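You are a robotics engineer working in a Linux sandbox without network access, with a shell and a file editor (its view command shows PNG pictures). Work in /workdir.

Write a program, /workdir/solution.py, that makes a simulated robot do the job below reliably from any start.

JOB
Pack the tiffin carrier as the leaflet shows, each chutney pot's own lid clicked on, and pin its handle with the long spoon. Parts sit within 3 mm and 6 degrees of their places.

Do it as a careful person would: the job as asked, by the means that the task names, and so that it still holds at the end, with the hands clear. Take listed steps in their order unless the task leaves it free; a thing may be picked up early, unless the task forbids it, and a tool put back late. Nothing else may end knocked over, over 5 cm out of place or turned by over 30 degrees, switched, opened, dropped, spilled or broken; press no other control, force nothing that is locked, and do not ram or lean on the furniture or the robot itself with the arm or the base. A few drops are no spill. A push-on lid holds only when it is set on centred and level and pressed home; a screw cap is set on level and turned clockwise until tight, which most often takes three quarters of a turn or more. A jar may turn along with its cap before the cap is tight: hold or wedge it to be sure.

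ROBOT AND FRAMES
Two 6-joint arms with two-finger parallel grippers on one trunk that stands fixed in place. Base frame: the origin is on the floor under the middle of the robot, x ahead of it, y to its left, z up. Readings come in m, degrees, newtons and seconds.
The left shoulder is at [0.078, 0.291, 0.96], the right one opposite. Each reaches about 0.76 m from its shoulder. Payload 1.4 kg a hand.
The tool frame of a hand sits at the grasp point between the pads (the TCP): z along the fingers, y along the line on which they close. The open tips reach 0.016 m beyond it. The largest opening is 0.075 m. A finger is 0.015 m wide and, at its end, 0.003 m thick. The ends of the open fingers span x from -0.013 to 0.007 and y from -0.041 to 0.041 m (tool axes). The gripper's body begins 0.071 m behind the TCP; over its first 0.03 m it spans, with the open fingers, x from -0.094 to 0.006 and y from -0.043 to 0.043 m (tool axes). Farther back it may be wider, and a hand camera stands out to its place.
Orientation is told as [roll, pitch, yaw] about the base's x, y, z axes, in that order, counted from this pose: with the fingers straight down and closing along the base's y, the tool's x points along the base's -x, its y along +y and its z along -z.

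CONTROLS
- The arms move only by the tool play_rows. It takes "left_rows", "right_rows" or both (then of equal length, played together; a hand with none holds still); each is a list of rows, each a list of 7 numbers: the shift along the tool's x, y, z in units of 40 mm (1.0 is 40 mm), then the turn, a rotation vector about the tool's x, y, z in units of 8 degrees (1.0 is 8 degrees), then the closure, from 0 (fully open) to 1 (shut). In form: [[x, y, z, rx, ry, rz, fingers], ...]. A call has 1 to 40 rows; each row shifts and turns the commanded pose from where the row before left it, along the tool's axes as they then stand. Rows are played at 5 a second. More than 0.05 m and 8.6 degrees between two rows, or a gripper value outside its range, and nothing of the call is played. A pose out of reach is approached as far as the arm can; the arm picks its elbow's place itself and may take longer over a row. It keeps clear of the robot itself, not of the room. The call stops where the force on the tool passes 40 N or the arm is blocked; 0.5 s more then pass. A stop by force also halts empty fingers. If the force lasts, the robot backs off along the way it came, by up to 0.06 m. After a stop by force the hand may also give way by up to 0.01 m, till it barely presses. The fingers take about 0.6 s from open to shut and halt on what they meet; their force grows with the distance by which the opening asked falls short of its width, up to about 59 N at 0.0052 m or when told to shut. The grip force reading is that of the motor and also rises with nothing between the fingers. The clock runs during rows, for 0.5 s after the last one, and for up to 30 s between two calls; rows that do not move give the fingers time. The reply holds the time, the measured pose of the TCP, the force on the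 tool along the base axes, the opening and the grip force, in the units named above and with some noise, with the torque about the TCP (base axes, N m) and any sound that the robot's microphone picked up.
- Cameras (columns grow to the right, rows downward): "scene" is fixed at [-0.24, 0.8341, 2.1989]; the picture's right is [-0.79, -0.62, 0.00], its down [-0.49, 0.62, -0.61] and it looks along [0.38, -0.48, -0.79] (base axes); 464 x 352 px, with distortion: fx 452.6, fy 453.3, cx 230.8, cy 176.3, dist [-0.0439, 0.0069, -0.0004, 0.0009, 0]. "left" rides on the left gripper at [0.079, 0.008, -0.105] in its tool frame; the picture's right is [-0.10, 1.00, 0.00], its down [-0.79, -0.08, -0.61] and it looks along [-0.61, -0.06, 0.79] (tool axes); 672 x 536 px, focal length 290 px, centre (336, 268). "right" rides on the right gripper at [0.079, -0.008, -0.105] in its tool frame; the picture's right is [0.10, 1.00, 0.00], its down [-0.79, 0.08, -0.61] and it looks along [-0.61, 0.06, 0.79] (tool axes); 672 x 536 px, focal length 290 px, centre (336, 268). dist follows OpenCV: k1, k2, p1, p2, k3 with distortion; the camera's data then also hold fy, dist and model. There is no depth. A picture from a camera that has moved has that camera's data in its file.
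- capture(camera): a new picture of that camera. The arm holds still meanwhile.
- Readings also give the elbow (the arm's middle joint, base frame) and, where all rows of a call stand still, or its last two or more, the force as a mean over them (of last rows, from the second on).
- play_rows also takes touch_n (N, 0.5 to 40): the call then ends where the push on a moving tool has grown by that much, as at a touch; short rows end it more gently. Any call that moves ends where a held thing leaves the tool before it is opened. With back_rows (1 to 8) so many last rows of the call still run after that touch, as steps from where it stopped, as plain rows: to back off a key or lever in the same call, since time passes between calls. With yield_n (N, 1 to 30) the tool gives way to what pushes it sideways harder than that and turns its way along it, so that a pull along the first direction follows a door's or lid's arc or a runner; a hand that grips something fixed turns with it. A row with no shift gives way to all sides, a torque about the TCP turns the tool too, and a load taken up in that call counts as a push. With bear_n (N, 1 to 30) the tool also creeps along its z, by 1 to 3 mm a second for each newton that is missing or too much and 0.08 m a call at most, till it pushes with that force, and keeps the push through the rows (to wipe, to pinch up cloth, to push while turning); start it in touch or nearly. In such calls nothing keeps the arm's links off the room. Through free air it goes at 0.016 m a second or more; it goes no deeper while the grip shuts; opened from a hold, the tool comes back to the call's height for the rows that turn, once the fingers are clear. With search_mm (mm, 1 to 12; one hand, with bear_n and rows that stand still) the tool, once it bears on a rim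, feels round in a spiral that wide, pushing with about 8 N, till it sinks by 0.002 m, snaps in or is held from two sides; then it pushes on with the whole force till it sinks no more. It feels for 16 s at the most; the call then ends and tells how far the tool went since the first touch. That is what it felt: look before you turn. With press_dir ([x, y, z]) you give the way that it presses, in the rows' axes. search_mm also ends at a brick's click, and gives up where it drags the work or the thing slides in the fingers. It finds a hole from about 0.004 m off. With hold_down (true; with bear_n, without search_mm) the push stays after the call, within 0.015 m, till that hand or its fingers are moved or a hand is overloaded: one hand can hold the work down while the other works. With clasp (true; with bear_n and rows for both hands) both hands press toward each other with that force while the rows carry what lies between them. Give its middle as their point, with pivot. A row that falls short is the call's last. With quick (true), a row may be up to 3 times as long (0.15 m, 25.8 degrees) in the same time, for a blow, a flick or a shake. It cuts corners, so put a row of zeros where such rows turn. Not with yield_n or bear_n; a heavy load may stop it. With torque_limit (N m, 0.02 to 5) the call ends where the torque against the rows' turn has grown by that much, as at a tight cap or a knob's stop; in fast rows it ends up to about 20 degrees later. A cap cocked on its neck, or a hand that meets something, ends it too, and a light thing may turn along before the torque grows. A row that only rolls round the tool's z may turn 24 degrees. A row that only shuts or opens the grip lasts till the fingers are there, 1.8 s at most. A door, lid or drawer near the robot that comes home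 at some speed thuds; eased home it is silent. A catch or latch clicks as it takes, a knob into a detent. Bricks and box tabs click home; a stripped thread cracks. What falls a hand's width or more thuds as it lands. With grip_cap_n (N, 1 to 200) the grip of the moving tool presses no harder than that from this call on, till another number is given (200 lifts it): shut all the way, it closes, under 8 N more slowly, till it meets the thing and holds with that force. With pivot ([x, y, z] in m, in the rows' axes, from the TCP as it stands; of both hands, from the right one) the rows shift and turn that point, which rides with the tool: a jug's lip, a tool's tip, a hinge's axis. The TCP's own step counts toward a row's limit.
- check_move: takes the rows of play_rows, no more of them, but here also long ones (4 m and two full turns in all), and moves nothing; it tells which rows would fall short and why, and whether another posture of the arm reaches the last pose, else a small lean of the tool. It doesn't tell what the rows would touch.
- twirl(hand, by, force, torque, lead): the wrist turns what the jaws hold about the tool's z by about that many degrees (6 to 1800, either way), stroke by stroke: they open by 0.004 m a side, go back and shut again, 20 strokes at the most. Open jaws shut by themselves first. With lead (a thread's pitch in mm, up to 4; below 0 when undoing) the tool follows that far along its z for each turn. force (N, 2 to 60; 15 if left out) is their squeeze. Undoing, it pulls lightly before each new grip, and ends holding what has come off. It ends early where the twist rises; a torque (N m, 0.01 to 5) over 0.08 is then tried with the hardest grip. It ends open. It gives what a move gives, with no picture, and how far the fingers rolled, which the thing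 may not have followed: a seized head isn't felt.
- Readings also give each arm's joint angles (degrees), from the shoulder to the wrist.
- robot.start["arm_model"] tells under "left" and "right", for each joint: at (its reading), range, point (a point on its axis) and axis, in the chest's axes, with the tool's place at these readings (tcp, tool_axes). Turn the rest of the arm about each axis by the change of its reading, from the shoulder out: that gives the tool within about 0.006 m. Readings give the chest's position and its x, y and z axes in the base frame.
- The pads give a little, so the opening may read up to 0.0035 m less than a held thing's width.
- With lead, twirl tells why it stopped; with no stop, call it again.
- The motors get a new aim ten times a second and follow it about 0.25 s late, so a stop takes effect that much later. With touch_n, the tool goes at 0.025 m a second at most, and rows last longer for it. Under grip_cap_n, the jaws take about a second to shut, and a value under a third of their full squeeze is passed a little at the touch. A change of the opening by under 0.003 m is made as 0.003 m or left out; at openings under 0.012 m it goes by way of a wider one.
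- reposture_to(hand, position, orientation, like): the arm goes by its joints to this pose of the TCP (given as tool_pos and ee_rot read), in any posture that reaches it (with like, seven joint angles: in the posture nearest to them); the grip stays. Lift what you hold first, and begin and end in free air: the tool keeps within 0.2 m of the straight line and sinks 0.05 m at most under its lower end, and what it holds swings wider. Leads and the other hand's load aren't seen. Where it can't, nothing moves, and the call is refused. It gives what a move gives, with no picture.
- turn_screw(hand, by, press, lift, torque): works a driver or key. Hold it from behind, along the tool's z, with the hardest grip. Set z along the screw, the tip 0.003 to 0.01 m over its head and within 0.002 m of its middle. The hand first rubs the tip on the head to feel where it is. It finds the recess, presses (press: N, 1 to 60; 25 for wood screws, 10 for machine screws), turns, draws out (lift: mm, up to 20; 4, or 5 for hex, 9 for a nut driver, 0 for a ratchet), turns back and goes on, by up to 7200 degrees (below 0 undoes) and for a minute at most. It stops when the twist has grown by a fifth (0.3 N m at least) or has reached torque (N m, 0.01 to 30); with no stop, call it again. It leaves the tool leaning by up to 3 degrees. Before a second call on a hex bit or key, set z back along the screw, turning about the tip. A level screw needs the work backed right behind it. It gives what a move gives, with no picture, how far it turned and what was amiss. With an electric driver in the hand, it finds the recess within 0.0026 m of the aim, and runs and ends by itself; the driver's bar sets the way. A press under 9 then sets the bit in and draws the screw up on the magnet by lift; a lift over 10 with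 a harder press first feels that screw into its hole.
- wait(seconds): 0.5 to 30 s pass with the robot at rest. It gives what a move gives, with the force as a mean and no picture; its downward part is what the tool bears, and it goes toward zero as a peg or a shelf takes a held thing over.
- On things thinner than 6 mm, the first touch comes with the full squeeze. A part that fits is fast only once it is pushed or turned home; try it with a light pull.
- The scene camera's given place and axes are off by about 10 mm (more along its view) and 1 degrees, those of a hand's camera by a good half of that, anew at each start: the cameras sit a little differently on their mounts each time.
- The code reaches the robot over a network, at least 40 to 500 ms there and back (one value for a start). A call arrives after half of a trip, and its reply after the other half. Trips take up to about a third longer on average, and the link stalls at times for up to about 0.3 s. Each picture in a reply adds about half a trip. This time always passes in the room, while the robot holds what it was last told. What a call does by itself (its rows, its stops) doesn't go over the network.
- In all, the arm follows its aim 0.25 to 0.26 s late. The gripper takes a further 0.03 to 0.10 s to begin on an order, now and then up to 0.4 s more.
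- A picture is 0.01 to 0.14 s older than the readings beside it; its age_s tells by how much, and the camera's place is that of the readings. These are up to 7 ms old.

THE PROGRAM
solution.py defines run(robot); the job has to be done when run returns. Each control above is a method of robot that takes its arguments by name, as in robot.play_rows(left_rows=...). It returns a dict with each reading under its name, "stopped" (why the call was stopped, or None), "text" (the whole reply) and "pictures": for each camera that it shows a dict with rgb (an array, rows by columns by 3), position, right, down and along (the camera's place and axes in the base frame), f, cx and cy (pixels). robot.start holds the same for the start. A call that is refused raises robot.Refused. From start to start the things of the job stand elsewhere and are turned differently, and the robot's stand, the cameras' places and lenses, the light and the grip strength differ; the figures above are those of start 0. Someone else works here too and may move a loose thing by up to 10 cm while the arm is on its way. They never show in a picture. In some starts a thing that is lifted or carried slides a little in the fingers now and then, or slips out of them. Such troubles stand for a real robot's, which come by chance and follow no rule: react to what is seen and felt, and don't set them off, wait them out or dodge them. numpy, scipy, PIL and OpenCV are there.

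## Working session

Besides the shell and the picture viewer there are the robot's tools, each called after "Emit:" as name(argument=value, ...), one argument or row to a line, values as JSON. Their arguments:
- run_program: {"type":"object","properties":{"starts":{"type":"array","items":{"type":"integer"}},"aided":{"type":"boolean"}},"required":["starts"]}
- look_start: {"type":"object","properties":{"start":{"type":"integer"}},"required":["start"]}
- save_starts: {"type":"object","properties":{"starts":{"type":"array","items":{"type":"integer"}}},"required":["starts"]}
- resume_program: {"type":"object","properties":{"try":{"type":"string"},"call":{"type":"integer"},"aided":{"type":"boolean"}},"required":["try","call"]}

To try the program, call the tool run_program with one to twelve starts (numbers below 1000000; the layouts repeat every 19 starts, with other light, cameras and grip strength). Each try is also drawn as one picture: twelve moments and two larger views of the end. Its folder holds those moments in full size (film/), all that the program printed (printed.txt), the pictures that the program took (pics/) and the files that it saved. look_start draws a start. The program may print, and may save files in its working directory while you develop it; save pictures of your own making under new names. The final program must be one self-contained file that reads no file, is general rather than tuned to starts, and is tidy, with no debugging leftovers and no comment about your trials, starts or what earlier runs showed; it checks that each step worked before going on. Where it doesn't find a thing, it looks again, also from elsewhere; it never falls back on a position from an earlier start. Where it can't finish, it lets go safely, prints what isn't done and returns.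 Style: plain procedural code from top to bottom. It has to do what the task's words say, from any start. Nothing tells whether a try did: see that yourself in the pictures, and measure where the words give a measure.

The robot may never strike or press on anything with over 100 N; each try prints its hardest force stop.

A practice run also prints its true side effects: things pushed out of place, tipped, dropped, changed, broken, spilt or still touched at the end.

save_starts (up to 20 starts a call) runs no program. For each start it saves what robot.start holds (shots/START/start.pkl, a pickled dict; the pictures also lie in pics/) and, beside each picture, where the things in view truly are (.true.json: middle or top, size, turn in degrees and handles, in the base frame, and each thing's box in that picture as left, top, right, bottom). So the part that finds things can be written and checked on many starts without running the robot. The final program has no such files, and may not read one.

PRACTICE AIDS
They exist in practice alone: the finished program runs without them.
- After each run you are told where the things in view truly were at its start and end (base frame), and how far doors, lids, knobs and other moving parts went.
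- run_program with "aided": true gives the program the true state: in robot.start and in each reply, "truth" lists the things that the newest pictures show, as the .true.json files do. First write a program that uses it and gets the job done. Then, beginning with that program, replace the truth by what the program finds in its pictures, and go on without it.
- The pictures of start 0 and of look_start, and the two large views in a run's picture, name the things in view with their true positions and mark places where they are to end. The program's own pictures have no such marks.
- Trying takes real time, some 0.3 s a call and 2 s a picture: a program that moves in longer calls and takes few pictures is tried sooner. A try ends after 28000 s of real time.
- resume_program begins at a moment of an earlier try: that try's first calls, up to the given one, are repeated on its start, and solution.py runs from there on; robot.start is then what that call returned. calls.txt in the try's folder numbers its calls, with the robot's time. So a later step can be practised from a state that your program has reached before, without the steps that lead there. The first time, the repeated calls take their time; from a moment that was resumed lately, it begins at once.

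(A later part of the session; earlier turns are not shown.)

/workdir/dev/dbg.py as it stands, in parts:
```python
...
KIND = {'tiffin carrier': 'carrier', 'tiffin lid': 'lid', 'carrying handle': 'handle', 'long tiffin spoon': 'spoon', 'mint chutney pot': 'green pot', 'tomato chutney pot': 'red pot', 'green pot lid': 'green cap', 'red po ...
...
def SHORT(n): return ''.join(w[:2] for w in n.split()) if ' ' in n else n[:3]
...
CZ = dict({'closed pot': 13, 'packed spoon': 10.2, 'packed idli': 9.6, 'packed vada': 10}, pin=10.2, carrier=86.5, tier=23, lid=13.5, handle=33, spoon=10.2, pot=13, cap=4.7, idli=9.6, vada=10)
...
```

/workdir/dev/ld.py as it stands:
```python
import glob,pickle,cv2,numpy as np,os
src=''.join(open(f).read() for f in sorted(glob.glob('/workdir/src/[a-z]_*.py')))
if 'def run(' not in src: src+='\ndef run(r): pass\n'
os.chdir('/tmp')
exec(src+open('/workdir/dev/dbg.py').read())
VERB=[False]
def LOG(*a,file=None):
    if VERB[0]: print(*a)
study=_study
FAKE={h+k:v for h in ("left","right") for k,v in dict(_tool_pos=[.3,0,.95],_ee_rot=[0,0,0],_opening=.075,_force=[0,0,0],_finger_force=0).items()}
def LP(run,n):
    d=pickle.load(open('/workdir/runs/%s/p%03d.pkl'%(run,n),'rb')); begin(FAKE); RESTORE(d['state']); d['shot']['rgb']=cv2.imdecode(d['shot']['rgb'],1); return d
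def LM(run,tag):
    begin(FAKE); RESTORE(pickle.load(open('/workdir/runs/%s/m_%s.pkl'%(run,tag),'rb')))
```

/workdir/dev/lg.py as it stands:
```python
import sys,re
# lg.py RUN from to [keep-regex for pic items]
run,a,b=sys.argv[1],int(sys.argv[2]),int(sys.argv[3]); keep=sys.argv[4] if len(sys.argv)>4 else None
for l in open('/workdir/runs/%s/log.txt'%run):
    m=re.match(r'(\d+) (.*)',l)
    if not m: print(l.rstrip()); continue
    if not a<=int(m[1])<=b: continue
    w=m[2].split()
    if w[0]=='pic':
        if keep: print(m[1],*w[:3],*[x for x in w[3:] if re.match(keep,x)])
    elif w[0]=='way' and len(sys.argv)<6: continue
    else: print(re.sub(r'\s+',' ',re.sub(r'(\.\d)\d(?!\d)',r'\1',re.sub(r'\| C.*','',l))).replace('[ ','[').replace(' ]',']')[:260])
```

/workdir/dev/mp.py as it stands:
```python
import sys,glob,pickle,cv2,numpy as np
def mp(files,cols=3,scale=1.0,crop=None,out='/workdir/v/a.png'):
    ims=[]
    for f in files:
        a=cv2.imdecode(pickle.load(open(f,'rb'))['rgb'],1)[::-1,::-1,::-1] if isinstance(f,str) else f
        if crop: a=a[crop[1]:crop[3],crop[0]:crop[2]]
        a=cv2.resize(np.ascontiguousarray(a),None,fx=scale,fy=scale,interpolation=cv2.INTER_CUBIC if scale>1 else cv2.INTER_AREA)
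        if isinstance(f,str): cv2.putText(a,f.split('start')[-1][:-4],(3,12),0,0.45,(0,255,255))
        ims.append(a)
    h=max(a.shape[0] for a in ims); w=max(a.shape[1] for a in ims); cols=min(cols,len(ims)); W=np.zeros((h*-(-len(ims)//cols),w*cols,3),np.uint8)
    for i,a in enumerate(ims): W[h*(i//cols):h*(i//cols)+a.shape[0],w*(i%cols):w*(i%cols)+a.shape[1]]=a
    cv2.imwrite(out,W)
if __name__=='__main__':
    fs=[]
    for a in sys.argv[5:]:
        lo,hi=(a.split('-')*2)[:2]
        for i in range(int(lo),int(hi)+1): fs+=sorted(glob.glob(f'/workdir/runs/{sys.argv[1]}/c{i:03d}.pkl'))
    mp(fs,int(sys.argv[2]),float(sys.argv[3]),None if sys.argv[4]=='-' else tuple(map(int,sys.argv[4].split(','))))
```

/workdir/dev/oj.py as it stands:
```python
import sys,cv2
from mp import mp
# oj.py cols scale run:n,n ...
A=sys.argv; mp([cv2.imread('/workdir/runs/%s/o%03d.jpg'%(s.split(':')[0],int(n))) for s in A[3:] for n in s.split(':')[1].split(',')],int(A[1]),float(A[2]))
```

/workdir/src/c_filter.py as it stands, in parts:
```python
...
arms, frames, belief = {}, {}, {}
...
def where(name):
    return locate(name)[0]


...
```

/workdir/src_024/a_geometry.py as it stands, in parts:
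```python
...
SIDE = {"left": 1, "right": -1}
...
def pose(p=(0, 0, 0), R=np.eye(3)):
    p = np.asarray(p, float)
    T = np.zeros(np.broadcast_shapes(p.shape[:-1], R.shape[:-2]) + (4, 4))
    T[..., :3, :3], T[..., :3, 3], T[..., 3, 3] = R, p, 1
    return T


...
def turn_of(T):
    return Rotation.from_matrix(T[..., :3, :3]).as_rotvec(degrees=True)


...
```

Emit:
run_program(
  starts=[83,84,85,86,87,88,89,90,91,92,93,94],
  aided=true,
)

```text
start 83: the program ran to its end; ended at 526 s after 229 calls; force stops 0; side effects: none; picture: runs/026_start83/film.png
truly, at the start (base frame, m): tiffin carrier middle [0.538, 0.052, 0.826], turned -94.0 degrees; idli middle [0.443, -0.109, 0.753], turned -86.0 degrees; idli middle [0.448, -0.184, 0.753], turned -86.0 degrees; idli middle [0.453, -0.26, 0.753], turned -86.0 degrees; idli middle [0.458, -0.336, 0.753], turned -86.0 degrees; steel tier middle [0.426, 0.418, 0.767], turned -93.0 degrees; steel tier middle [0.592, 0.409, 0.767], turned -93.0 degrees; mint chutney pot middle [0.544, 0.293, 0.757], turned -93.0 degrees; tomato chutney pot middle [0.539, 0.217, 0.757], turned -93.0 degrees; vada middle [0.53, -0.122, 0.754], turned -86.0 degrees; vada middle [0.536, -0.217, 0.754], turned -86.0 degrees; vada middle [0.542, -0.312, 0.754], turned -86.0 degrees; tiffin lid middle [0.418, 0.262, 0.757], turned -93.0 degrees; carrying handle middle [0.628, -0.211, 0.777], turned -86.0 degrees; long tiffin spoon middle [0.384, -0.225, 0.754], turned -86.0 degrees; green pot lid middle [0.623, 0.289, 0.749], turned -93.0 degrees
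truly, at the end (base frame, m): tiffin carrier middle [0.41, 0.04, 0.826], turned -76.0 degrees; idli middle [0.391, 0.008, 0.753], turned -60.0 degrees; idli middle [0.369, -0.192, 0.759], turned 0.0 degrees; idli middle [0.379, 0.059, 0.753], turned 176.0 degrees; idli middle [0.457, -0.336, 0.753], turned -86.0 degrees; steel tier middle [0.426, 0.418, 0.767], turned -93.0 degrees; steel tier middle [0.592, 0.409, 0.767], turned -93.0 degrees; mint chutney pot middle [0.544, 0.293, 0.757], turned -93.0 degrees; tomato chutney pot middle [0.539, 0.217, 0.757], turned -93.0 degrees; vada middle [0.53, -0.122, 0.754], turned -86.0 degrees; vada middle [0.536, -0.217, 0.754], turned -86.0 degrees; vada middle [0.542, -0.311, 0.754], turned -86.0 degrees; tiffin lid middle [0.418, 0.262, 0.757], turned -93.0 degrees; carrying handle middle [0.628, -0.211, 0.777], turned -86.0 degrees; long tiffin spoon middle [0.388, -0.223, 0.754], turned -90.0 degrees; green pot lid middle [0.623, 0.289, 0.749], turned -93.0 degrees
Mishap: something was moved during the work on the first idli
Mishap: something is in the right hand's way
Mishap: something is in the right hand's way
Mishap: something is in the right hand's way
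Mishap: something is in the right hand's way
Mishap: something is in the right hand's way
Mishap: something is in the right hand's way
Not in place: third idli, fourth idli, first tier, red pot, green pot, red cap, green cap, second tier, first vada, second vada, third vada, lid, handle, spoon
real 709 cpu 80 pics 83

start 84: the program ran to its end; ended at 1436 s after 786 calls; force stops 0; side effects: none; picture: runs/026_start84/film.png
truly, at the start (base frame, m): tiffin carrier middle [0.516, 0.049, 0.826], turned -91.0 degrees; idli middle [0.444, -0.1, 0.753], turned -87.0 degrees; idli middle [0.447, -0.176, 0.753], turned -87.0 degrees; idli middle [0.451, -0.252, 0.753], turned -87.0 degrees; idli middle [0.454, -0.327, 0.753], turned -87.0 degrees; steel tier middle [0.422, 0.42, 0.767], turned -87.0 degrees; steel tier middle [0.588, 0.428, 0.767], turned -87.0 degrees; mint chutney pot middle [0.552, 0.308, 0.757], turned -87.0 degrees; tomato chutney pot middle [0.556, 0.232, 0.757], turned -87.0 degrees; vada middle [0.531, -0.115, 0.754], turned -87.0 degrees; vada middle [0.535, -0.21, 0.754], turned -87.0 degrees; vada middle [0.539, -0.305, 0.754], turned -87.0 degrees; tiffin lid middle [0.43, 0.264, 0.757], turned -87.0 degrees; carrying handle middle [0.627, -0.205, 0.777], turned -87.0 degrees; long tiffin spoon middle [0.382, -0.216, 0.754], turned -87.0 degrees; green pot lid middle [0.632, 0.313, 0.749], turned -87.0 degrees
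truly, at the end (base frame, m): tiffin carrier middle [0.394, 0.041, 0.826], turned -79.0 degrees; steel tier middle [0.395, 0.041, 0.804], turned 141.0 degrees; steel tier middle [0.394, 0.041, 0.845], turned -110.0 degrees; tiffin lid middle [0.394, 0.041, 0.876], turned -122.0 degrees; carrying handle middle [0.394, 0.041, 0.905], turned -79.0 degrees; long tiffin spoon middle [0.397, 0.023, 0.897], turned -78.0 degrees; brown tray middle [0.51, 0.346, 0.747], turned -87.0 degrees; purple tray middle [0.517, -0.21, 0.747], turned -87.0 degrees; dishcloth middle [0.556, -0.547, 0.759], its own corners [[0.514, -0.524, 0.741], [0.511, -0.603, 0.747], [0.653, -0.594, 0.742], [0.7, -0.472, 0.741]], 27% lying open
The carrier is packed and pinned.
real 1993 cpu 213 pics 246

start 85: the program ran to its end; ended at 1713 s after 718 calls; force stops 0; side effects: none; picture: runs/026_start85/film.png
truly, at the start (base frame, m): tiffin carrier middle [0.507, 0.107, 0.826], turned -114.0 degrees; idli middle [0.4, -0.078, 0.753], turned -88.0 degrees; idli middle [0.402, -0.154, 0.753], turned -88.0 degrees; idli middle [0.404, -0.23, 0.753], turned -88.0 degrees; idli middle [0.407, -0.306, 0.753], turned -88.0 degrees; steel tier middle [0.387, 0.478, 0.767], turned -91.0 degrees; steel tier middle [0.553, 0.475, 0.767], turned -91.0 degrees; mint chutney pot middle [0.509, 0.357, 0.757], turned -91.0 degrees; tomato chutney pot middle [0.507, 0.281, 0.757], turned -91.0 degrees; vada middle [0.486, -0.094, 0.754], turned -88.0 degrees; vada middle [0.489, -0.189, 0.754], turned -88.0 degrees; vada middle [0.492, -0.284, 0.754], turned -88.0 degrees; tiffin lid middle [0.384, 0.322, 0.757], turned -91.0 degrees; carrying handle middle [0.581, -0.186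, 0.777], turned -88.0 degrees; long tiffin spoon middle [0.336, -0.192, 0.754], turned -88.0 degrees; green pot lid middle [0.588, 0.356, 0.749], turned -91.0 degrees
truly, at the end (base frame, m): tiffin carrier middle [0.355, 0.069, 0.826], turned -80.0 degrees; steel tier middle [0.355, 0.069, 0.845], turned 157.0 degrees; steel tier middle [0.355, 0.069, 0.804], turned -156.0 degrees; tiffin lid middle [0.355, 0.069, 0.876], turned -139.0 degrees; carrying handle middle [0.355, 0.069, 0.905], turned -80.0 degrees; long tiffin spoon middle [0.357, 0.051, 0.897], turned -79.0 degrees; brown tray middle [0.469, 0.398, 0.747], turned -91.0 degrees; purple tray middle [0.471, -0.19, 0.747], turned -88.0 degrees; dishcloth middle [0.506, -0.496, 0.759], its own corners [[0.465, -0.474, 0.741], [0.461, -0.553, 0.747], [0.603, -0.544, 0.742], [0.65, -0.421, 0.741]], 27% lying open
The carrier is packed and pinned.
real 2086 cpu 223 pics 235

start 86: the program ran to its end; ended at 1537 s after 684 calls; force stops 0; side effects: none; picture: runs/026_start86/film.png
truly, at the start (base frame, m): tiffin carrier middle [0.566, 0.074, 0.826], turned -90.0 degrees; idli middle [0.452, -0.116, 0.753], turned -90.0 degrees; idli middle [0.452, -0.192, 0.753], turned -90.0 degrees; idli middle [0.452, -0.268, 0.753], turned -90.0 degrees; idli middle [0.452, -0.344, 0.753], turned -90.0 degrees; steel tier middle [0.431, 0.417, 0.767], turned -93.0 degrees; steel tier middle [0.597, 0.41, 0.767], turned -93.0 degrees; mint chutney pot middle [0.549, 0.294, 0.757], turned -93.0 degrees; tomato chutney pot middle [0.546, 0.218, 0.757], turned -93.0 degrees; vada middle [0.538, -0.135, 0.754], turned -90.0 degrees; vada middle [0.538, -0.23, 0.754], turned -90.0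 degrees; vada middle [0.538, -0.325, 0.754], turned -90.0 degrees; tiffin lid middle [0.424, 0.262, 0.757], turned -93.0 degrees; carrying handle middle [0.63, -0.23, 0.777], turned -90.0 degrees; long tiffin spoon middle [0.385, -0.229, 0.754], turned -90.0 degrees; green pot lid middle [0.629, 0.29, 0.749], turned -93.0 degrees
truly, at the end (base frame, m): tiffin carrier middle [0.396, 0.02, 0.826], turned -78.0 degrees; steel tier middle [0.397, 0.02, 0.804], turned 143.0 degrees; steel tier middle [0.397, 0.02, 0.845], turned -141.0 degrees; tiffin lid middle [0.396, 0.021, 0.876], turned -132.0 degrees; carrying handle middle [0.396, 0.022, 0.905], turned -78.0 degrees; long tiffin spoon middle [0.4, 0.002, 0.897], turned -78.0 degrees; brown tray middle [0.511, 0.336, 0.747], turned -93.0 degrees; purple tray middle [0.52, -0.23, 0.747], turned -90.0 degrees; dishcloth middle [0.556, -0.546, 0.759], its own corners [[0.515, -0.524, 0.741], [0.511, -0.603, 0.747], [0.653, -0.594, 0.742], [0.7, -0.471, 0.741]], 27% lying open
Mishap: something was moved during the work on the second tier
The carrier is packed and pinned.
real 1972 cpu 192 pics 219

start 87: the program ran to its end; ended at 1481 s after 674 calls; force stops 0; side effects: none; picture: runs/026_start87/film.png
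truly, at the start (base frame, m): tiffin carrier middle [0.54, -0.027, 0.826], turned -87.0 degrees; idli middle [0.452, -0.166, 0.753], turned -90.0 degrees; idli middle [0.452, -0.242, 0.753], turned -90.0 degrees; idli middle [0.452, -0.318, 0.753], turned -90.0 degrees; idli middle [0.452, -0.394, 0.753], turned -90.0 degrees; steel tier middle [0.428, 0.381, 0.767], turned -92.0 degrees; steel tier middle [0.594, 0.374, 0.767], turned -92.0 degrees; mint chutney pot middle [0.547, 0.258, 0.757], turned -92.0 degrees; tomato chutney pot middle [0.543, 0.182, 0.757], turned -92.0 degrees; vada middle [0.538, -0.185, 0.754], turned -90.0 degrees; vada middle [0.538, -0.28, 0.754], turned -90.0 degrees; vada middle [0.538, -0.375, 0.754], turned -90.0 degrees; tiffin lid middle [0.421, 0.225, 0.757], turned -92.0 degrees; carrying handle middle [0.63, -0.28, 0.777], turned -90.0 degrees; long tiffin spoon middle [0.385, -0.279, 0.754], turned -90.0 degrees; green pot lid middle [0.627, 0.254, 0.749], turned -92.0 degrees
truly, at the end (base frame, m): tiffin carrier middle [0.408, 0.003, 0.826], turned -81.0 degrees; steel tier middle [0.408, 0.002, 0.804], turned 142.0 degrees; steel tier middle [0.409, 0.002, 0.845], turned -116.0 degrees; tiffin lid middle [0.408, 0.002, 0.876], turned -124.0 degrees; carrying handle middle [0.408, 0.003, 0.905], turned -81.0 degrees; long tiffin spoon middle [0.411, -0.016, 0.897], turned -82.0 degrees; brown tray middle [0.509, 0.299, 0.747], turned -92.0 degrees; purple tray middle [0.52, -0.28, 0.747], turned -90.0 degrees; dishcloth middle [0.556, -0.597, 0.759], its own corners [[0.514, -0.574, 0.741], [0.511, -0.653, 0.747], [0.653, -0.644, 0.742], [0.7, -0.522, 0.741]], 27% lying open
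The carrier is packed and pinned.
real 1886 cpu 196 pics 223

start 88: the program ran to its end; ended at 1481 s after 689 calls; force stops 0; side effects: none; picture: runs/026_start88/film.png
truly, at the start (base frame, m): tiffin carrier middle [0.565, 0.031, 0.826], turned -99.0 degrees; idli middle [0.452, -0.116, 0.753], turned -90.0 degrees; idli middle [0.452, -0.192, 0.753], turned -90.0 degrees; idli middle [0.452, -0.268, 0.753], turned -90.0 degrees; idli middle [0.452, -0.344, 0.753], turned -90.0 degrees; steel tier middle [0.443, 0.443, 0.767], turned -90.0 degrees; steel tier middle [0.609, 0.443, 0.767], turned -90.0 degrees; mint chutney pot middle [0.568, 0.325, 0.757], turned -90.0 degrees; tomato chutney pot middle [0.568, 0.249, 0.757], turned -90.0 degrees; vada middle [0.538, -0.135, 0.754], turned -90.0 degrees; vada middle [0.538, -0.23, 0.754], turned -90.0 degrees; vada middle [0.538, -0.325, 0.754], turned -90.0 degrees; tiffin lid middle [0.444, 0.287, 0.757], turned -90.0 degrees; carrying handle middle [0.63, -0.23, 0.777], turned -90.0 degrees; long tiffin spoon middle [0.385, -0.229, 0.754], turned -90.0 degrees; green pot lid middle [0.648, 0.325, 0.749], turned -90.0 degrees
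truly, at the end (base frame, m): tiffin carrier middle [0.402, 0.043, 0.826], turned -79.0 degrees; steel tier middle [0.403, 0.043, 0.804], turned 142.0 degrees; steel tier middle [0.403, 0.042, 0.845], turned -125.0 degrees; tiffin lid middle [0.403, 0.043, 0.876], turned -129.0 degrees; carrying handle middle [0.402, 0.043, 0.905], turned -79.0 degrees; long tiffin spoon middle [0.406, 0.023, 0.897], turned -80.0 degrees; brown tray middle [0.528, 0.365, 0.747], turned -90.0 degrees; purple tray middle [0.52, -0.23, 0.747], turned -90.0 degrees; dishcloth middle [0.556, -0.546, 0.759], its own corners [[0.515, -0.524, 0.741], [0.511, -0.603, 0.747], [0.653, -0.594, 0.742], [0.7, -0.471, 0.741]], 27% lying open
Mishap: stopped in row 22 (right hand): the held thing left the tool; the commanded pose is now the measured one
Mishap: stopped in row 7 (right hand): the held thing left the tool; the commanded pose is now the measured one
The carrier is packed and pinned.
real 1988 cpu 193 pics 224

start 89: the program ran to its end; ended at 1270 s after 594 calls; force stops 0; side effects: none; picture: runs/026_start89/film.png
truly, at the start (base frame, m): tiffin carrier middle [0.566, 0.041, 0.826], turned -90.0 degrees; idli middle [0.448, -0.119, 0.753], turned -88.0 degrees; idli middle [0.45, -0.195, 0.753], turned -88.0 degrees; idli middle [0.452, -0.271, 0.753], turned -88.0 degrees; idli middle [0.455, -0.347, 0.753], turned -88.0 degrees; steel tier middle [0.436, 0.428, 0.767], turned -90.0 degrees; steel tier middle [0.602, 0.428, 0.767], turned -90.0 degrees; mint chutney pot middle [0.56, 0.31, 0.757], turned -90.0 degrees; tomato chutney pot middle [0.56, 0.234, 0.757], turned -90.0 degrees; vada middle [0.534, -0.135, 0.754], turned -88.0 degrees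; vada middle [0.537, -0.23, 0.754], turned -88.0 degrees; vada middle [0.54, -0.325, 0.754], turned -88.0 degrees; tiffin lid middle [0.436, 0.272, 0.757], turned -90.0 degrees; carrying handle middle [0.629, -0.228, 0.777], turned -88.0 degrees; long tiffin spoon middle [0.384, -0.234, 0.754], turned -88.0 degrees; green pot lid middle [0.64, 0.31, 0.749], turned -90.0 degrees
truly, at the end (base frame, m): tiffin carrier middle [0.407, 0.034, 0.826], turned -81.0 degrees; steel tier middle [0.407, 0.034, 0.845], turned 158.0 degrees; steel tier middle [0.407, 0.033, 0.804], turned -142.0 degrees; tiffin lid middle [0.407, 0.033, 0.876], turned -122.0 degrees; carrying handle middle [0.407, 0.033, 0.905], turned -81.0 degrees; long tiffin spoon middle [0.41, 0.017, 0.897], turned -81.0 degrees; brown tray middle [0.52, 0.35, 0.747], turned -90.0 degrees; purple tray middle [0.519, -0.231, 0.747], turned -88.0 degrees; dishcloth middle [0.556, -0.546, 0.759], its own corners [[0.515, -0.524, 0.741], [0.511, -0.603, 0.747], [0.653, -0.594, 0.742], [0.7, -0.471, 0.741]], 27% lying open
The carrier is packed and pinned.
real 1656 cpu 187 pics 200

start 90: the program ran to its end; ended at 1519 s after 716 calls; force stops 0; side effects: none; picture: runs/026_start90/film.png
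truly, at the start (base frame, m): tiffin carrier middle [0.513, -0.053, 0.826], turned -85.0 degrees; idli middle [0.402, -0.215, 0.753], turned -88.0 degrees; idli middle [0.404, -0.291, 0.753], turned -88.0 degrees; idli middle [0.406, -0.367, 0.753], turned -88.0 degrees; idli middle [0.408, -0.443, 0.753], turned -88.0 degrees; steel tier middle [0.366, 0.297, 0.767], turned -90.0 degrees; steel tier middle [0.532, 0.296, 0.767], turned -90.0 degrees; mint chutney pot middle [0.489, 0.178, 0.757], turned -90.0 degrees; tomato chutney pot middle [0.489, 0.102, 0.757], turned -90.0 degrees; vada middle [0.489, -0.231, 0.754], turned -88.0 degrees; vada middle [0.491, -0.326, 0.754], turned -88.0 degrees; vada middle [0.494, -0.421, 0.754], turned -88.0 degrees; tiffin lid middle [0.365, 0.141, 0.757], turned -90.0 degrees; carrying handle middle [0.583, -0.324, 0.777], turned -88.0 degrees; long tiffin spoon middle [0.338, -0.329, 0.754], turned -88.0 degrees; green pot lid middle [0.569, 0.178, 0.749], turned -90.0 degrees
truly, at the end (base frame, m): tiffin carrier middle [0.352, -0.032, 0.826], turned -79.0 degrees; steel tier middle [0.352, -0.032, 0.804], turned -147.0 degrees; steel tier middle [0.353, -0.032, 0.845], turned -143.0 degrees; tiffin lid middle [0.352, -0.032, 0.876], turned -103.0 degrees; carrying handle middle [0.352, -0.031, 0.905], turned -79.0 degrees; long tiffin spoon middle [0.354, -0.049, 0.897], turned -79.0 degrees; purple tray middle [0.473, -0.327, 0.747], turned -88.0 degrees; brown tray middle [0.449, 0.218, 0.747], turned -90.0 degrees; dishcloth middle [0.506, -0.646, 0.759], its own corners [[0.465, -0.624, 0.741], [0.461, -0.703, 0.747], [0.603, -0.694, 0.742], [0.65, -0.571, 0.741]], 27% lying open
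Mishap: stopped in row 11 (left hand): the held thing left the tool; the commanded pose is now the measured one
Mishap: stopped in row 7 (right hand): the held thing left the tool; the commanded pose is now the measured one
The carrier is packed and pinned.
real 1963 cpu 222 pics 227

start 91: the program ran to its end; ended at 1400 s after 644 calls; force stops 0; side effects: none; picture: runs/026_start91/film.png
truly, at the start (base frame, m): tiffin carrier middle [0.518, -0.099, 0.826], turned -86.0 degrees; idli middle [0.401, -0.246, 0.753], turned -91.0 degrees; idli middle [0.401, -0.322, 0.753], turned -91.0 degrees; idli middle [0.4, -0.398, 0.753], turned -91.0 degrees; idli middle [0.399, -0.474, 0.753], turned -91.0 degrees; steel tier middle [0.385, 0.253, 0.767], turned -93.0 degrees; steel tier middle [0.551, 0.245, 0.767], turned -93.0 degrees; mint chutney pot middle [0.503, 0.129, 0.757], turned -93.0 degrees; tomato chutney pot middle [0.5, 0.053, 0.757], turned -93.0 degrees; vada middle [0.487, -0.266, 0.754], turned -91.0 degrees; vada middle [0.486, -0.361, 0.754], turned -91.0 degrees; vada middle [0.485, -0.456, 0.754], turned -91.0 degrees; tiffin lid middle [0.378, 0.097, 0.757], turned -93.0 degrees; carrying handle middle [0.578, -0.362, 0.777], turned -91.0 degrees; long tiffin spoon middle [0.333, -0.358, 0.754], turned -91.0 degrees; green pot lid middle [0.583, 0.125, 0.749], turned -93.0 degrees
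truly, at the end (base frame, m): tiffin carrier middle [0.346, -0.076, 0.826], turned -78.0 degrees; steel tier middle [0.347, -0.076, 0.845], turned -137.0 degrees; steel tier middle [0.346, -0.076, 0.804], turned -149.0 degrees; tiffin lid middle [0.346, -0.077, 0.876], turned -121.0 degrees; carrying handle middle [0.346, -0.076, 0.905], turned -78.0 degrees; long tiffin spoon middle [0.35, -0.093, 0.897], turned -78.0 degrees; purple tray middle [0.468, -0.361, 0.747], turned -90.0 degrees; brown tray middle [0.465, 0.171, 0.747], turned -93.0 degrees; dishcloth middle [0.506, -0.697, 0.759], its own corners [[0.464, -0.674, 0.741], [0.461, -0.753, 0.747], [0.603, -0.744, 0.742], [0.65, -0.622, 0.741]], 27% lying open
Mishap: something is in the right hand's way
The carrier is packed and pinned.
real 1935 cpu 195 pics 209

start 92: the program ran to its end; ended at 1606 s after 672 calls; force stops 0; side effects: none; picture: runs/026_start92/film.png
truly, at the start (base frame, m): tiffin carrier middle [0.526, -0.068, 0.826], turned -85.0 degrees; idli middle [0.457, -0.227, 0.753], turned -93.0 degrees; idli middle [0.454, -0.303, 0.753], turned -93.0 degrees; idli middle [0.451, -0.379, 0.753], turned -93.0 degrees; idli middle [0.447, -0.455, 0.753], turned -93.0 degrees; steel tier middle [0.425, 0.317, 0.767], turned -91.0 degrees; steel tier middle [0.591, 0.314, 0.767], turned -91.0 degrees; tomato chutney pot middle [0.546, 0.121, 0.757], turned -91.0 degrees; vada middle [0.543, -0.25, 0.754], turned -93.0 degrees; vada middle [0.538, -0.345, 0.754], turned -93.0 degrees; vada middle [0.534, -0.44, 0.754], turned -93.0 degrees; tiffin lid middle [0.422, 0.161, 0.757], turned -91.0 degrees; carrying handle middle [0.63, -0.349, 0.777], turned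 -93.0 degrees; long tiffin spoon middle [0.385, -0.337, 0.754], turned -93.0 degrees; green pot lid middle [0.627, 0.196, 0.749], turned -91.0 degrees; red pot lid middle [0.626, 0.12, 0.749], turned -91.0 degrees
truly, at the end (base frame, m): tiffin carrier middle [0.407, -0.029, 0.826], turned -80.0 degrees; steel tier middle [0.407, -0.028, 0.845], turned -135.0 degrees; steel tier middle [0.407, -0.028, 0.804], turned -128.0 degrees; tiffin lid middle [0.408, -0.029, 0.876], turned -119.0 degrees; carrying handle middle [0.407, -0.029, 0.905], turned -80.0 degrees; long tiffin spoon middle [0.411, -0.048, 0.897], turned -80.0 degrees; purple tray middle [0.52, -0.344, 0.747], turned -93.0 degrees; brown tray middle [0.508, 0.238, 0.747], turned -91.0 degrees; dishcloth middle [0.556, -0.646, 0.759], its own corners [[0.515, -0.624, 0.741], [0.511, -0.703, 0.747], [0.653, -0.694, 0.742], [0.7, -0.571, 0.741]], 27% lying open
The carrier is packed and pinned.
real 1996 cpu 196 pics 221

start 93: the program ran to its end; ended at 1602 s after 731 calls; force stops 0; side effects: none; picture: runs/026_start93/film.png
truly, at the start (base frame, m): tiffin carrier middle [0.523, -0.041, 0.826], turned -81.0 degrees; idli middle [0.457, -0.216, 0.753], turned -90.0 degrees; idli middle [0.457, -0.292, 0.753], turned -90.0 degrees; idli middle [0.457, -0.368, 0.753], turned -90.0 degrees; idli middle [0.457, -0.444, 0.753], turned -90.0 degrees; steel tier middle [0.434, 0.321, 0.767], turned -94.0 degrees; steel tier middle [0.6, 0.31, 0.767], turned -94.0 degrees; mint chutney pot middle [0.55, 0.195, 0.757], turned -94.0 degrees; tomato chutney pot middle [0.545, 0.119, 0.757], turned -94.0 degrees; vada middle [0.543, -0.235, 0.754], turned -90.0 degrees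; vada middle [0.543, -0.33, 0.754], turned -90.0 degrees; vada middle [0.543, -0.425, 0.754], turned -90.0 degrees; tiffin lid middle [0.424, 0.165, 0.757], turned -94.0 degrees; carrying handle middle [0.635, -0.33, 0.777], turned -90.0 degrees; long tiffin spoon middle [0.39, -0.329, 0.754], turned -90.0 degrees; green pot lid middle [0.63, 0.19, 0.749], turned -94.0 degrees
truly, at the end (base frame, m): tiffin carrier middle [0.408, -0.023, 0.826], turned -79.0 degrees; steel tier middle [0.408, -0.024, 0.845], turned 174.0 degrees; steel tier middle [0.409, -0.024, 0.804], turned -130.0 degrees; tiffin lid middle [0.408, -0.023, 0.876], turned -122.0 degrees; carrying handle middle [0.408, -0.023, 0.905], turned -79.0 degrees; long tiffin spoon middle [0.411, -0.042, 0.897], turned -79.0 degrees; purple tray middle [0.525, -0.33, 0.747], turned -90.0 degrees; brown tray middle [0.513, 0.237, 0.747], turned -94.0 degrees; dishcloth middle [0.556, -0.647, 0.759], its own corners [[0.514, -0.624, 0.741], [0.511, -0.703, 0.747], [0.653, -0.694, 0.742], [0.7, -0.572, 0.741]], 27% lying open
The carrier is packed and pinned.
real 1932 cpu 195 pics 231

start 94: the program ran to its end; ended at 1391 s after 706 calls; force stops 0; side effects: none; picture: runs/026_start94/film.png
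truly, at the start (base frame, m): tiffin carrier middle [0.524, 0.098, 0.826], turned -115.0 degrees; idli middle [0.452, -0.066, 0.753], turned -90.0 degrees; idli middle [0.452, -0.142, 0.753], turned -90.0 degrees; idli middle [0.452, -0.218, 0.753], turned -90.0 degrees; idli middle [0.452, -0.294, 0.753], turned -90.0 degrees; steel tier middle [0.438, 0.467, 0.767], turned -89.0 degrees; steel tier middle [0.604, 0.468, 0.767], turned -89.0 degrees; mint chutney pot middle [0.563, 0.35, 0.757], turned -89.0 degrees; tomato chutney pot middle [0.564, 0.274, 0.757], turned -89.0 degrees; vada middle [0.538, -0.085, 0.754], turned -90.0 degrees; vada middle [0.538, -0.18, 0.754], turned -90.0 degrees; vada middle [0.538, -0.275, 0.754], turned -90.0 degrees; tiffin lid middle [0.439, 0.311, 0.757], turned -89.0 degrees; carrying handle middle [0.63, -0.18, 0.777], turned -90.0 degrees; long tiffin spoon middle [0.385, -0.179, 0.754], turned -90.0 degrees; green pot lid middle [0.643, 0.35, 0.749], turned -89.0 degrees
truly, at the end (base frame, m): tiffin carrier middle [0.404, 0.074, 0.826], turned -79.0 degrees; steel tier middle [0.405, 0.074, 0.804], turned 142.0 degrees; steel tier middle [0.405, 0.073, 0.845], turned -121.0 degrees; tiffin lid middle [0.404, 0.074, 0.876], turned -117.0 degrees; carrying handle middle [0.404, 0.074, 0.905], turned -78.0 degrees; long tiffin spoon middle [0.407, 0.056, 0.897], turned -78.0 degrees; brown tray middle [0.523, 0.389, 0.747], turned -89.0 degrees; purple tray middle [0.52, -0.18, 0.747], turned -90.0 degrees; dishcloth middle [0.556, -0.496, 0.759], its own corners [[0.515, -0.474, 0.741], [0.511, -0.553, 0.747], [0.653, -0.544, 0.742], [0.7, -0.421, 0.741]], 27% lying open
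The carrier is packed and pinned.
real 1860 cpu 216 pics 232
```

```bash
cd /workdir/dev; cp -r ../src ../src_026; python3 sm.py 026 3 | cut -c1-170 | grep -v "!!" | sed 's/snaps.*//; s/=====.*//; s/the commanded.*one//' | sed "s/first /1/g; s/second /2/g; s/third /3/g; s/fourth /4/g; s/'//g"; python3 lg.py 026_start83 0 229 'thid|fiid' | awk '/STEP first idli 1/{f=1} f' | grep "STEP\|MISHAP\|LOST\|MOVED\|plan" | cut -c1-130 | head -40
```

```text
## 026_start83 229 
  err fiid:0.2 seid:1.2
  retries {1idli: 3, 3idli: 6} 
    63 something was moved during the work on the 1idli{1idli}
    159 something is in the right hands way{3idli}
## 026_start84 786 
  err fiid:1.4 seid:0.5 thid:0.4 foid:0.5 fiti:1.0 repo:1.6 grpo:0.8 grca:0.8 seti:0.0 fiva:0.2 seva:0.5 thva:1.1 lid:0.0 han:0.0 spo:0.4
  retries {2idli: 2, red pot: 3, green pot: 3, 1vada: 2, spoon: 2} 
## 026_start85 718 
  err fiid:1.1 seid:1.1 thid:0.5 foid:0.5 fiti:1.0 repo:2.1 grpo:0.6 grca:0.7 seti:0.0 fiva:0.9 seva:0.4 thva:0.4 lid:0.0 han:0.0 spo:1.3
  retries {2idli: 2, 2tier: 2, 2vada: 2, spoon: 2} 
## 026_start86 684 
  err fiid:1.2 seid:1.0 thid:0.6 foid:1.0 fiti:1.0 repo:1.4 grpo:1.1 grca:1.1 seti:1.0 fiva:1.4 seva:1.1 thva:0.8 lid:1.0 han:2.0 spo:0.3
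  retries {red pot: 2, 2tier: 2, 1vada: 2, spoon: 2} 
    363 something was moved during the work on the 2tier{2tier}
## 026_start87 674 
  err fiid:0.5 seid:0.9 thid:1.5 foid:1.5 fiti:1.0 repo:1.1 grpo:0.6 reca:1.1 grca:0.6 seti:1.4 fiva:1.2 seva:0.5 thva:0.7 lid:1.0 han:0.0 spo:0.9
  retries {1idli: 2, green pot: 2, red cap: 2, spoon: 2} 
## 026_start88 689 
  err fiid:0.6 seid:1.8 thid:1.0 foid:1.0 fiti:1.0 repo:0.8 grpo:0.8 grca:0.8 seti:1.4 fiva:0.9 seva:1.2 thva:0.5 lid:1.0 han:0.0 spo:2.1
  retries {3idli: 3, 4idli: 3, spoon: 3} 
    122 stopped in row 22 (right hand): the held thing left the tool; {3idli}
## 026_start89 594 
  err fiid:0.9 seid:1.2 thid:1.9 foid:1.0 fiti:1.0 repo:1.6 grpo:0.4 grca:0.4 seti:0.0 fiva:1.2 seva:1.1 thva:1.6 lid:1.0 han:1.0 spo:1.0
  retries {spoon: 2} 
## 026_start90 716 
  err fiid:1.1 seid:0.5 thid:0.5 foid:1.1 fiti:0.0 repo:1.6 grpo:0.7 grca:0.7 reca:1.6 seti:1.0 fiva:0.1 seva:1.3 thva:1.4 lid:0.0 han:1.0 spo:1.7
  retries {red pot: 2, 1vada: 2, lid: 3, handle: 3, spoon: 2} 
    517 stopped in row 11 (left hand): the held thing left the tool; {lid}
## 026_start91 644 
  err fiid:0.6 seid:0.6 thid:1.0 foid:0.4 fiti:0.0 repo:1.4 grpo:1.6 grca:1.6 seti:1.0 fiva:0.6 seva:0.3 thva:0.5 lid:1.0 han:0.0 spo:0.9
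  retries {3idli: 3, spoon: 2} 
    117 something is in the right hands way{3idli}
## 026_start92 672 
  err fiid:0.4 seid:1.0 thid:1.1 foid:0.4 fiti:1.0 repo:1.4 grpo:0.6 grca:0.6 reca:1.5 seti:1.0 fiva:0.9 seva:1.6 thva:1.1 lid:1.0 han:0.0 spo:1.2
  retries {1idli: 2, 2idli: 2, 1vada: 2, spoon: 2} 
## 026_start93 731 
  err fiid:0.5 seid:0.5 thid:1.1 foid:1.1 fiti:1.4 repo:1.6 grpo:0.7 grca:0.7 seti:1.0 fiva:0.1 seva:1.6 thva:0.4 lid:0.0 han:0.0 spo:1.1
  retries {red pot: 2, green pot: 3, 1vada: 2, spoon: 2} 
## 026_start94 706 
  err fiid:1.4 seid:1.1 thid:0.5 foid:2.1 fiti:1.0 repo:1.6 grpo:1.6 reca:0.7 grca:1.6 seti:1.4 fiva:0.9 seva:1.3 thva:1.4 lid:0.0 han:0.0 spo:0.4
  retries {carrier: 2, 4idli: 2, 2vada: 2, 3vada: 2, spoon: 2} 
58 STEP first idli 1 
60 grip plan first idli right style/gap,spare x2 [0. 5. 0. 22.2 27.2 4.9 12.2] 
63 LOST third idli found [486.6 -194.1 744.6] 0.8 
63 MISHAP something was moved during the work on the first idli 
63 STEP first idli 2 
63 grip plan first idli right style/gap,spare x2 [0. 5. 0. 22.4 27.6 4.9 12.6] 
90 STEP second idli 1 
90 grip plan second idli right style/gap,spare x2 [0. 5. 0. 22.7 37.2 1.5 13.5] 
103 MOVED second idli 0.2 1 
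117 STEP first idli 3 
117 grip plan first idli right style/gap,spare x2 [0. 5. 0. 1.9 17.7 1.4 17.7] 
120 LOST red cap still [618.9 216.9 743.8] 0 
122 LOST red cap still [618.9 216.9 743.8] 0 
126 LOST red cap still [618.9 216.9 743.8] 0 
130 LOST red cap still [618.9 216.9 743.8] 0 
136 LOST red cap still [618.9 216.9 743.8] 0 
140 STEP third idli 1 
140 grip plan third idli right style/gap,spare x2 [0. 35. 0. 26.6 54.6 3.9 27.5] 
156 MOVED third idli 0.4 1 
159 MISHAP something is in the right hand's way 
159 STEP third idli 2 
166 MOVED carrier 0.3 5 
166 MOVED third idli 0.3 1 
172 grip plan third idli right style/gap,spare x2 [0. 35. 0. 14.6 29.6 3.9 27.2] 
178 MOVED carrier 0.4 5 
181 MISHAP something is in the right hand's way 
181 STEP third idli 3 
182 grip plan third idli right style/gap,spare x2 [0. 35. 0. 14.7 29.6 3.9 24.2] 
185 LOST spoon still [394.6 -226.6 744.0] 0.8 
188 LOST spoon still [394.6 -226.6 744.0] 0.8 
191 MISHAP something is in the right hand's way 
191 STEP third idli 4 
192 grip plan third idli right style/gap,spare x2 [0. 35. 0. 14.7 29.7 3.9 23.9] 
195 MOVED carrier 0.3 5 
195 LOST spoon still [394.6 -226.6 744.0] 0.8 
198 LOST spoon still [394.5 -226.6 744.0] 0.7 
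201 MISHAP something is in the right hand's way 
201 STEP third idli 5 
202 grip plan third idli right style/gap,spare x2 [0. 35. 0. 10.1 44.5 3.9 27.4] 
205 LOST spoon still [394.6 -226.7 744.0] 0.8 
```

```bash
cd /workdir/dev; python3 lg.py 026_start83 140 182 'thid|car|spo' | cut -c1-170; awk '($1>=153 && $1<=171)' ../runs/026_start83/moves.txt | sed 's/  */ /g; s/miss.*err/err/' | cut -c1-130; A=$(awk '$1>=151 && $1<=182 && $2=="pic"{print $3}' ../runs/026_start83/log.txt | head -6 | paste -sd,); python3 oj.py 3 0.75 026_start83:$A
```

```text
140 pic 65 right spo:0.86:0.3:2 thid:0.77:0.2:1 car:0.69:1.8:1
140 CHECK inspected fiid true(26.4 -26.2 3.4 t0) mine(26.2 -26.2 3.7 t0.0) seid true(-27.0 -25.3 3.4 t0) mine(-26.3 -26.0 3.7 t0.0) 
140 ===== first idli clock 335.9 cpu 52 
140 STEP third idli 1 
140 grip plan third idli right style/gap,spare x2 [0. 35. 0. 26.6 54.6 3.9 27.5] 
141 grip right 64.0 200 -> 64.0 0.0 
141 travel right [478.9 -195.1 797.6] legs 3 tried 11 ends [22.9 15.8] 
144 pic 66 right spo:0.83:1.1:6 thid:0.85:0.4:2
147 pic 67 right spo:0.93:0.6:7 thid:0.69:1.1:3
148 settle right 1 [0.1 0.3 0.4] [0.0 -0.0 -0.0] 
149 grip right 0.0 3.5 -> 43.2 6.2 
151 pic 68 right spo:0.77:0.7:5 thid:0.7:0.9:4
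151 in hand third idli [0.0 -0.0 -0.2] [0.1 1.6 -0.0] 
151 release third idli [-4. -3. 64.] 0.3 [] 
151 travel right [431.8 18.7 844.1] legs 3 tried 44 ends [19.1 14.1] 
154 pic 69 right spo:0.52:0.7:3 car:0.73:0.9:2 thid:0.78:1.5:3
154 CHECK top thid true(21.1 26.2 83.4 t5) mine(20.9 26.0 83.1 t5.0) 
156 MOVED third idli 0.4 1 
156 pic 70 right car:0.72:1.0:3 thid:0.67:3.3:11
159 !! None ['the right forearm leant on something, up to 5 N'] 
159 MISHAP something is in the right hand's way 
159 STEP third idli 2 
160 grip right 0.0 3.5 -> 43.2 6.0 
162 release third idli [0. 0. 92.] 0.6 [] 
162 travel right [387.6 -205.0 803.4] legs 3 tried 67 ends [14.0 22.2] 
166 MOVED carrier 0.3 5 
166 MOVED third idli 0.3 1 
166 pic 71 right spo:0.9:1.2:5 car:0.55:1.9:41 thid:0.71:1.5:11
166 CHECK top thid true(220.8 -86.9 45.4 t16) mine(217.0 -74.9 39.4 t5.4) 
170 grip right 51.6 200 -> 51.3 0.1 
171 CHECK opened thid true(216.3 -93.1 12.4 t44) mine(209.6 -74.1 -4.2 t1.8) 
172 grip plan third idli right style/gap,spare x2 [0. 35. 0. 14.6 29.6 3.9 27.2] 
173 grip right 58.7 200 -> 58.3 0.1 
173 travel right [387.9 -197.2 797.8] legs 1 tried 0 ends [23.3 16.] 
175 pic 72 right spo:0.36:3.3:5 thid:0.28:2.5:8 car:0.41:2.7:4
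178 MOVED carrier 0.4 5 
178 pic 73 right spo:0.39:4.2:5 thid:0.36:2.7:8 car:0.54:2.7:33
181 MISHAP something is in the right hand's way 
181 STEP third idli 3 
182 grip plan third idli right style/gap,spare x2 [0. 35. 0. 14.7 29.6 3.9 24.2] 
153 drive right 45 err [ 0.3 -0.7 -0.7] F [0.5 0.4 0.7] op 43.2 
155 drive right 14 err [1.4 0.6 2.2] F [0.2 0.2 0.7] op 43.2 
157 drive right 7 err [5.4 5.9 7.9] F [0.7 1.7 0.1] op 43.2 
158 drive right 4 err [4.3 6. 7.2] F [0.9 0.4 0.5] op 43.2 
159 drive right 4 err [4.5 6.1 7.1] F [-0.3 0. 0.2] op 43.2 
161 drive right 3 err [2.6 4. 6.1] F [-0.7 1.1 2.2] op 43.2 
162 drive right 15 err [ 0. 0.1 -0.6] F [ 0. 0.7 -0.9] op 43.2 
165 drive right 81 err [ 0.9 -0.4 -1.2] F [-1.1 -0.3 -0.1] op 43.2 
167 drive right 6 err [-1.5 0.8 0.9] F [-0.1 -0.3 2.4] op 43.2 
168 drive right 7 err [-1.3 4. 11.5] F [-1.7 -1.6 4.7] op 43.2 
169 drive right 1 err [-1.3 0.3 -1. ] F [ 0.8 0.1 -1.4] op 42.4 
```

View /workdir/v/a.png

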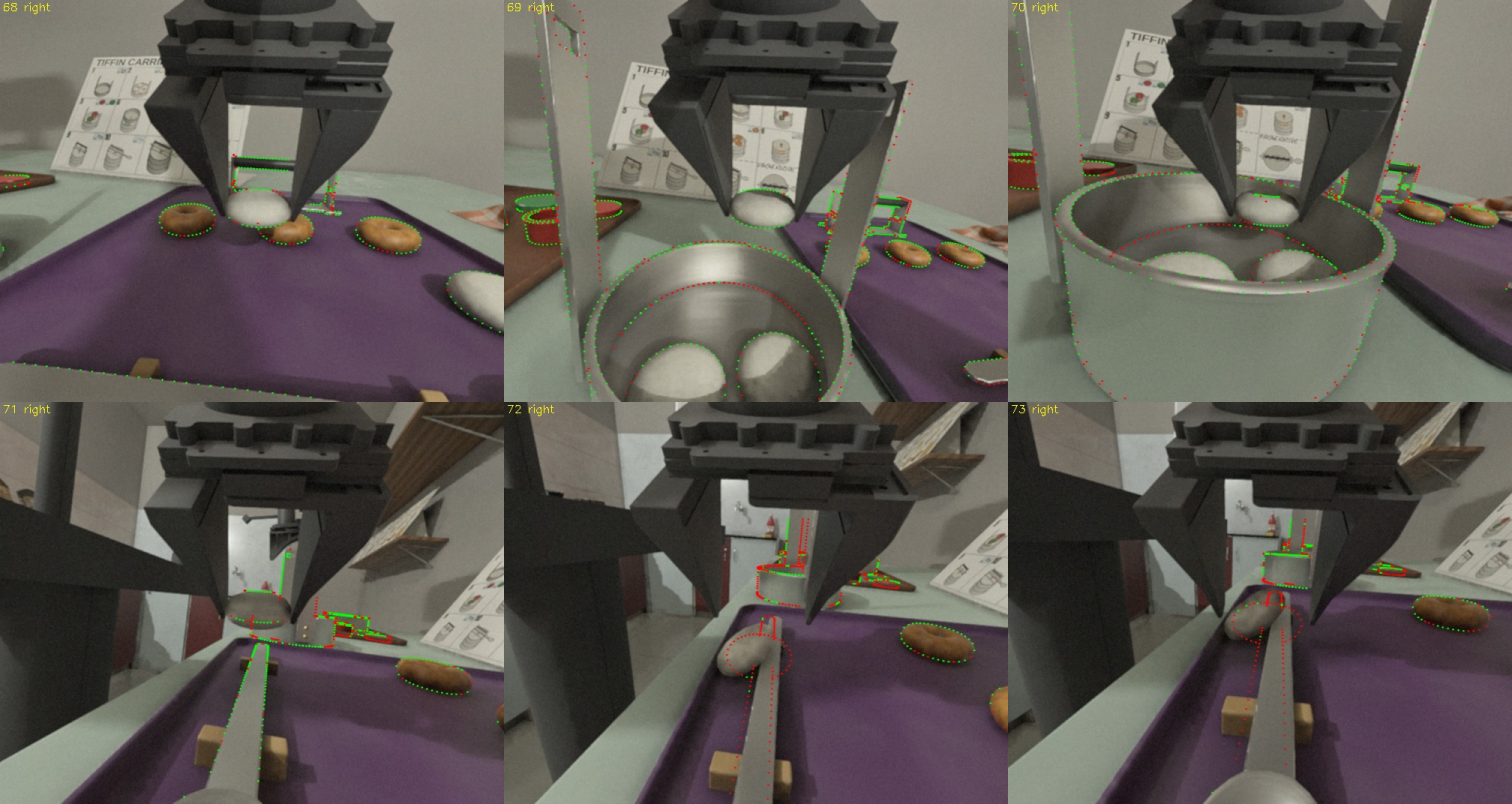

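```bash
cd /workdir/dev; cat > t41.py <<'E'
from ld import *
import sys,re
# in-hand MOVED events: my change of the in-hand pose, and errors against the truth before/after
def ST(run,n): return LP(run,n)
for d in sorted(sum((glob.glob('/workdir/runs/%s_*'%r) for r in sys.argv[2:]),[])):
    run=d.split('/')[-1]; mv=[]
    for l in open(d+'/log.txt'):
        if m:=re.match(r'(\d+) +MOVED (\D+) (\S+) (\S+)',l): mv.append((m[2],m[3],m[4]))
        if (m:=re.match(r'\d+ pic (\d+) (\w+)',l)) and mv:
            for name,un,am in mv:
                if not re.search(sys.argv[1],name): continue
                D=LP(run,int(m[1])); h=frames[name]['on']
                if h not in SIDE: continue
                def err():
                    C=[t for t in D['truth'] if t['name']=='tiffin carrier']; c=(where(name)@pose(CZ[frames[name]['kind']]*Z))[:3,3]
                    t=min([t for t in D['truth'] if KIND.get(t['name'],'?').split()[-1]==name.split()[-1]],key=lambda t:norm(np.array(t['centre'])*1000-c),default=None)
                    if not C or not t: return '?'
                    off=np.r_[where('carrier')[:2,3]-np.array(C[0]['centre'][:2])*1000,0]
                    return 'e%.1f t%d/%d'%(norm(c-off-np.array(t['centre'])*1000),np.degrees(np.arccos(where(name)[2,2])),t['tilt'])
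                A=inv(where(h))@where(name); e0=err()
                study(D['hand'],D['shot'],[name,'carrier']); B=inv(where(h))@where(name); c=pose(CZ[frames[name]['kind']]*Z)
                print(run[1:3],run[-2:],m[1],SHORT(name),un,re.search(SHORT(name)+r':(\S+):\d+',l)[1],(where(h)[:3,:3]@(B@c-A@c)[:3,3]).round().astype(int),turn_of(B@inv(A)).round().astype(int),e0,'->',err())
            mv=[]
E
python3 t41.py 'idli|vada|pot|cap' 021 024 025 026
```

```text
21 39 46 fiid 0.43 0.68:1.3 [ 1  0 -2] [0 5 0] e1.2 t4/5 -> e2.1 t6/5
21 39 151 seva 0.35 0.64:3.6 [0 0 0] [0 0 0] e9.9 t0/28 -> e9.9 t0/28
21 39 153 seva 0.33 0.57:1.7 [0 0 0] [0 0 0] e34.9 t8/36 -> e35.5 t8/36
21 39 154 seva 0.30 0.56:1.5 [2 0 5] [0 4 1] e20.8 t0/33 -> e27.1 t3/33
21 45 93 repo 0.52 0.76:0.6 [ 1  0 -1] [ 0 -1  0] e1.8 t0/0 -> e1.9 t0/0
21 53 147 seva 0.47 0.79:0.7 [ 0  0 -1] [ 0 -1  0] e3.1 t0/1 -> e1.2 t0/1
24 43 162 thva 0.53 0.79:1.0 [ 0  0 -3] [0 3 0] e4.1 t0/3 -> e1.2 t3/3
24 61 156 seva 0.45 0.73:0.9 [ 0  0 -2] [ 0 -4  0] e3.3 t0/3 -> e1.1 t3/3
24 71 138 fiva 0.37 0.69:0.7 [ 0  0 -1] [0 2 0] e2.1 t0/2 -> e1.9 t2/2
25 75 45 fiid 0.49 0.74:0.7 [ 0  0 -2] [-1  0  0] e1.4 t10/10 -> e2.4 t9/10
25 78 124 reca 0.59 0.8:0.7 [0 0 0] [0 3 0] e321.0 t0/0 -> e320.5 t3/0
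25 81 66 thid 0.40 0.64:3.4 [0 0 0] [0 0 0] e3.3 t0/19 -> e3.7 t0/19
25 81 67 thid 0.24 0.56:2.3 [ 2  0 -9] [0 2 0] e6.0 t5/17 -> e4.1 t5/17
26 83 54 seid 0.24 0.64:0.8 [ 0  0 -4] [0 8 0] e5.4 t0/2 -> e1.7 t8/2
26 83 70 thid 0.47 0.67:3.3 [0 0 0] [0 1 0] e0.5 t4/5 -> e0.3 t4/5
26 83 71 thid 0.32 0.71:1.5 [ 0 -1  4] [ 1 -4 -2] e13.2 t0/16 -> e10.7 t4/16
26 88 53 seid 0.53 0.77:0.6 [ 0  0 -2] [0 0 0] e3.4 t5/6 -> e0.8 t5/6
26 88 163 thva 0.56 0.78:0.7 [1 0 1] [0 0 0] e1.3 t0/2 -> e1.2 t0/2
26 89 94 grpo 0.49 0.86:1.4 [ 0  0 -5] [ 0 -2  0] e7.8 t0/1 -> e1.5 t1/1
26 93 120 reca 0.54 0.87:0.6 [0 0 0] [0 3 0] e291.1 t0/0 -> e291.7 t2/0
```

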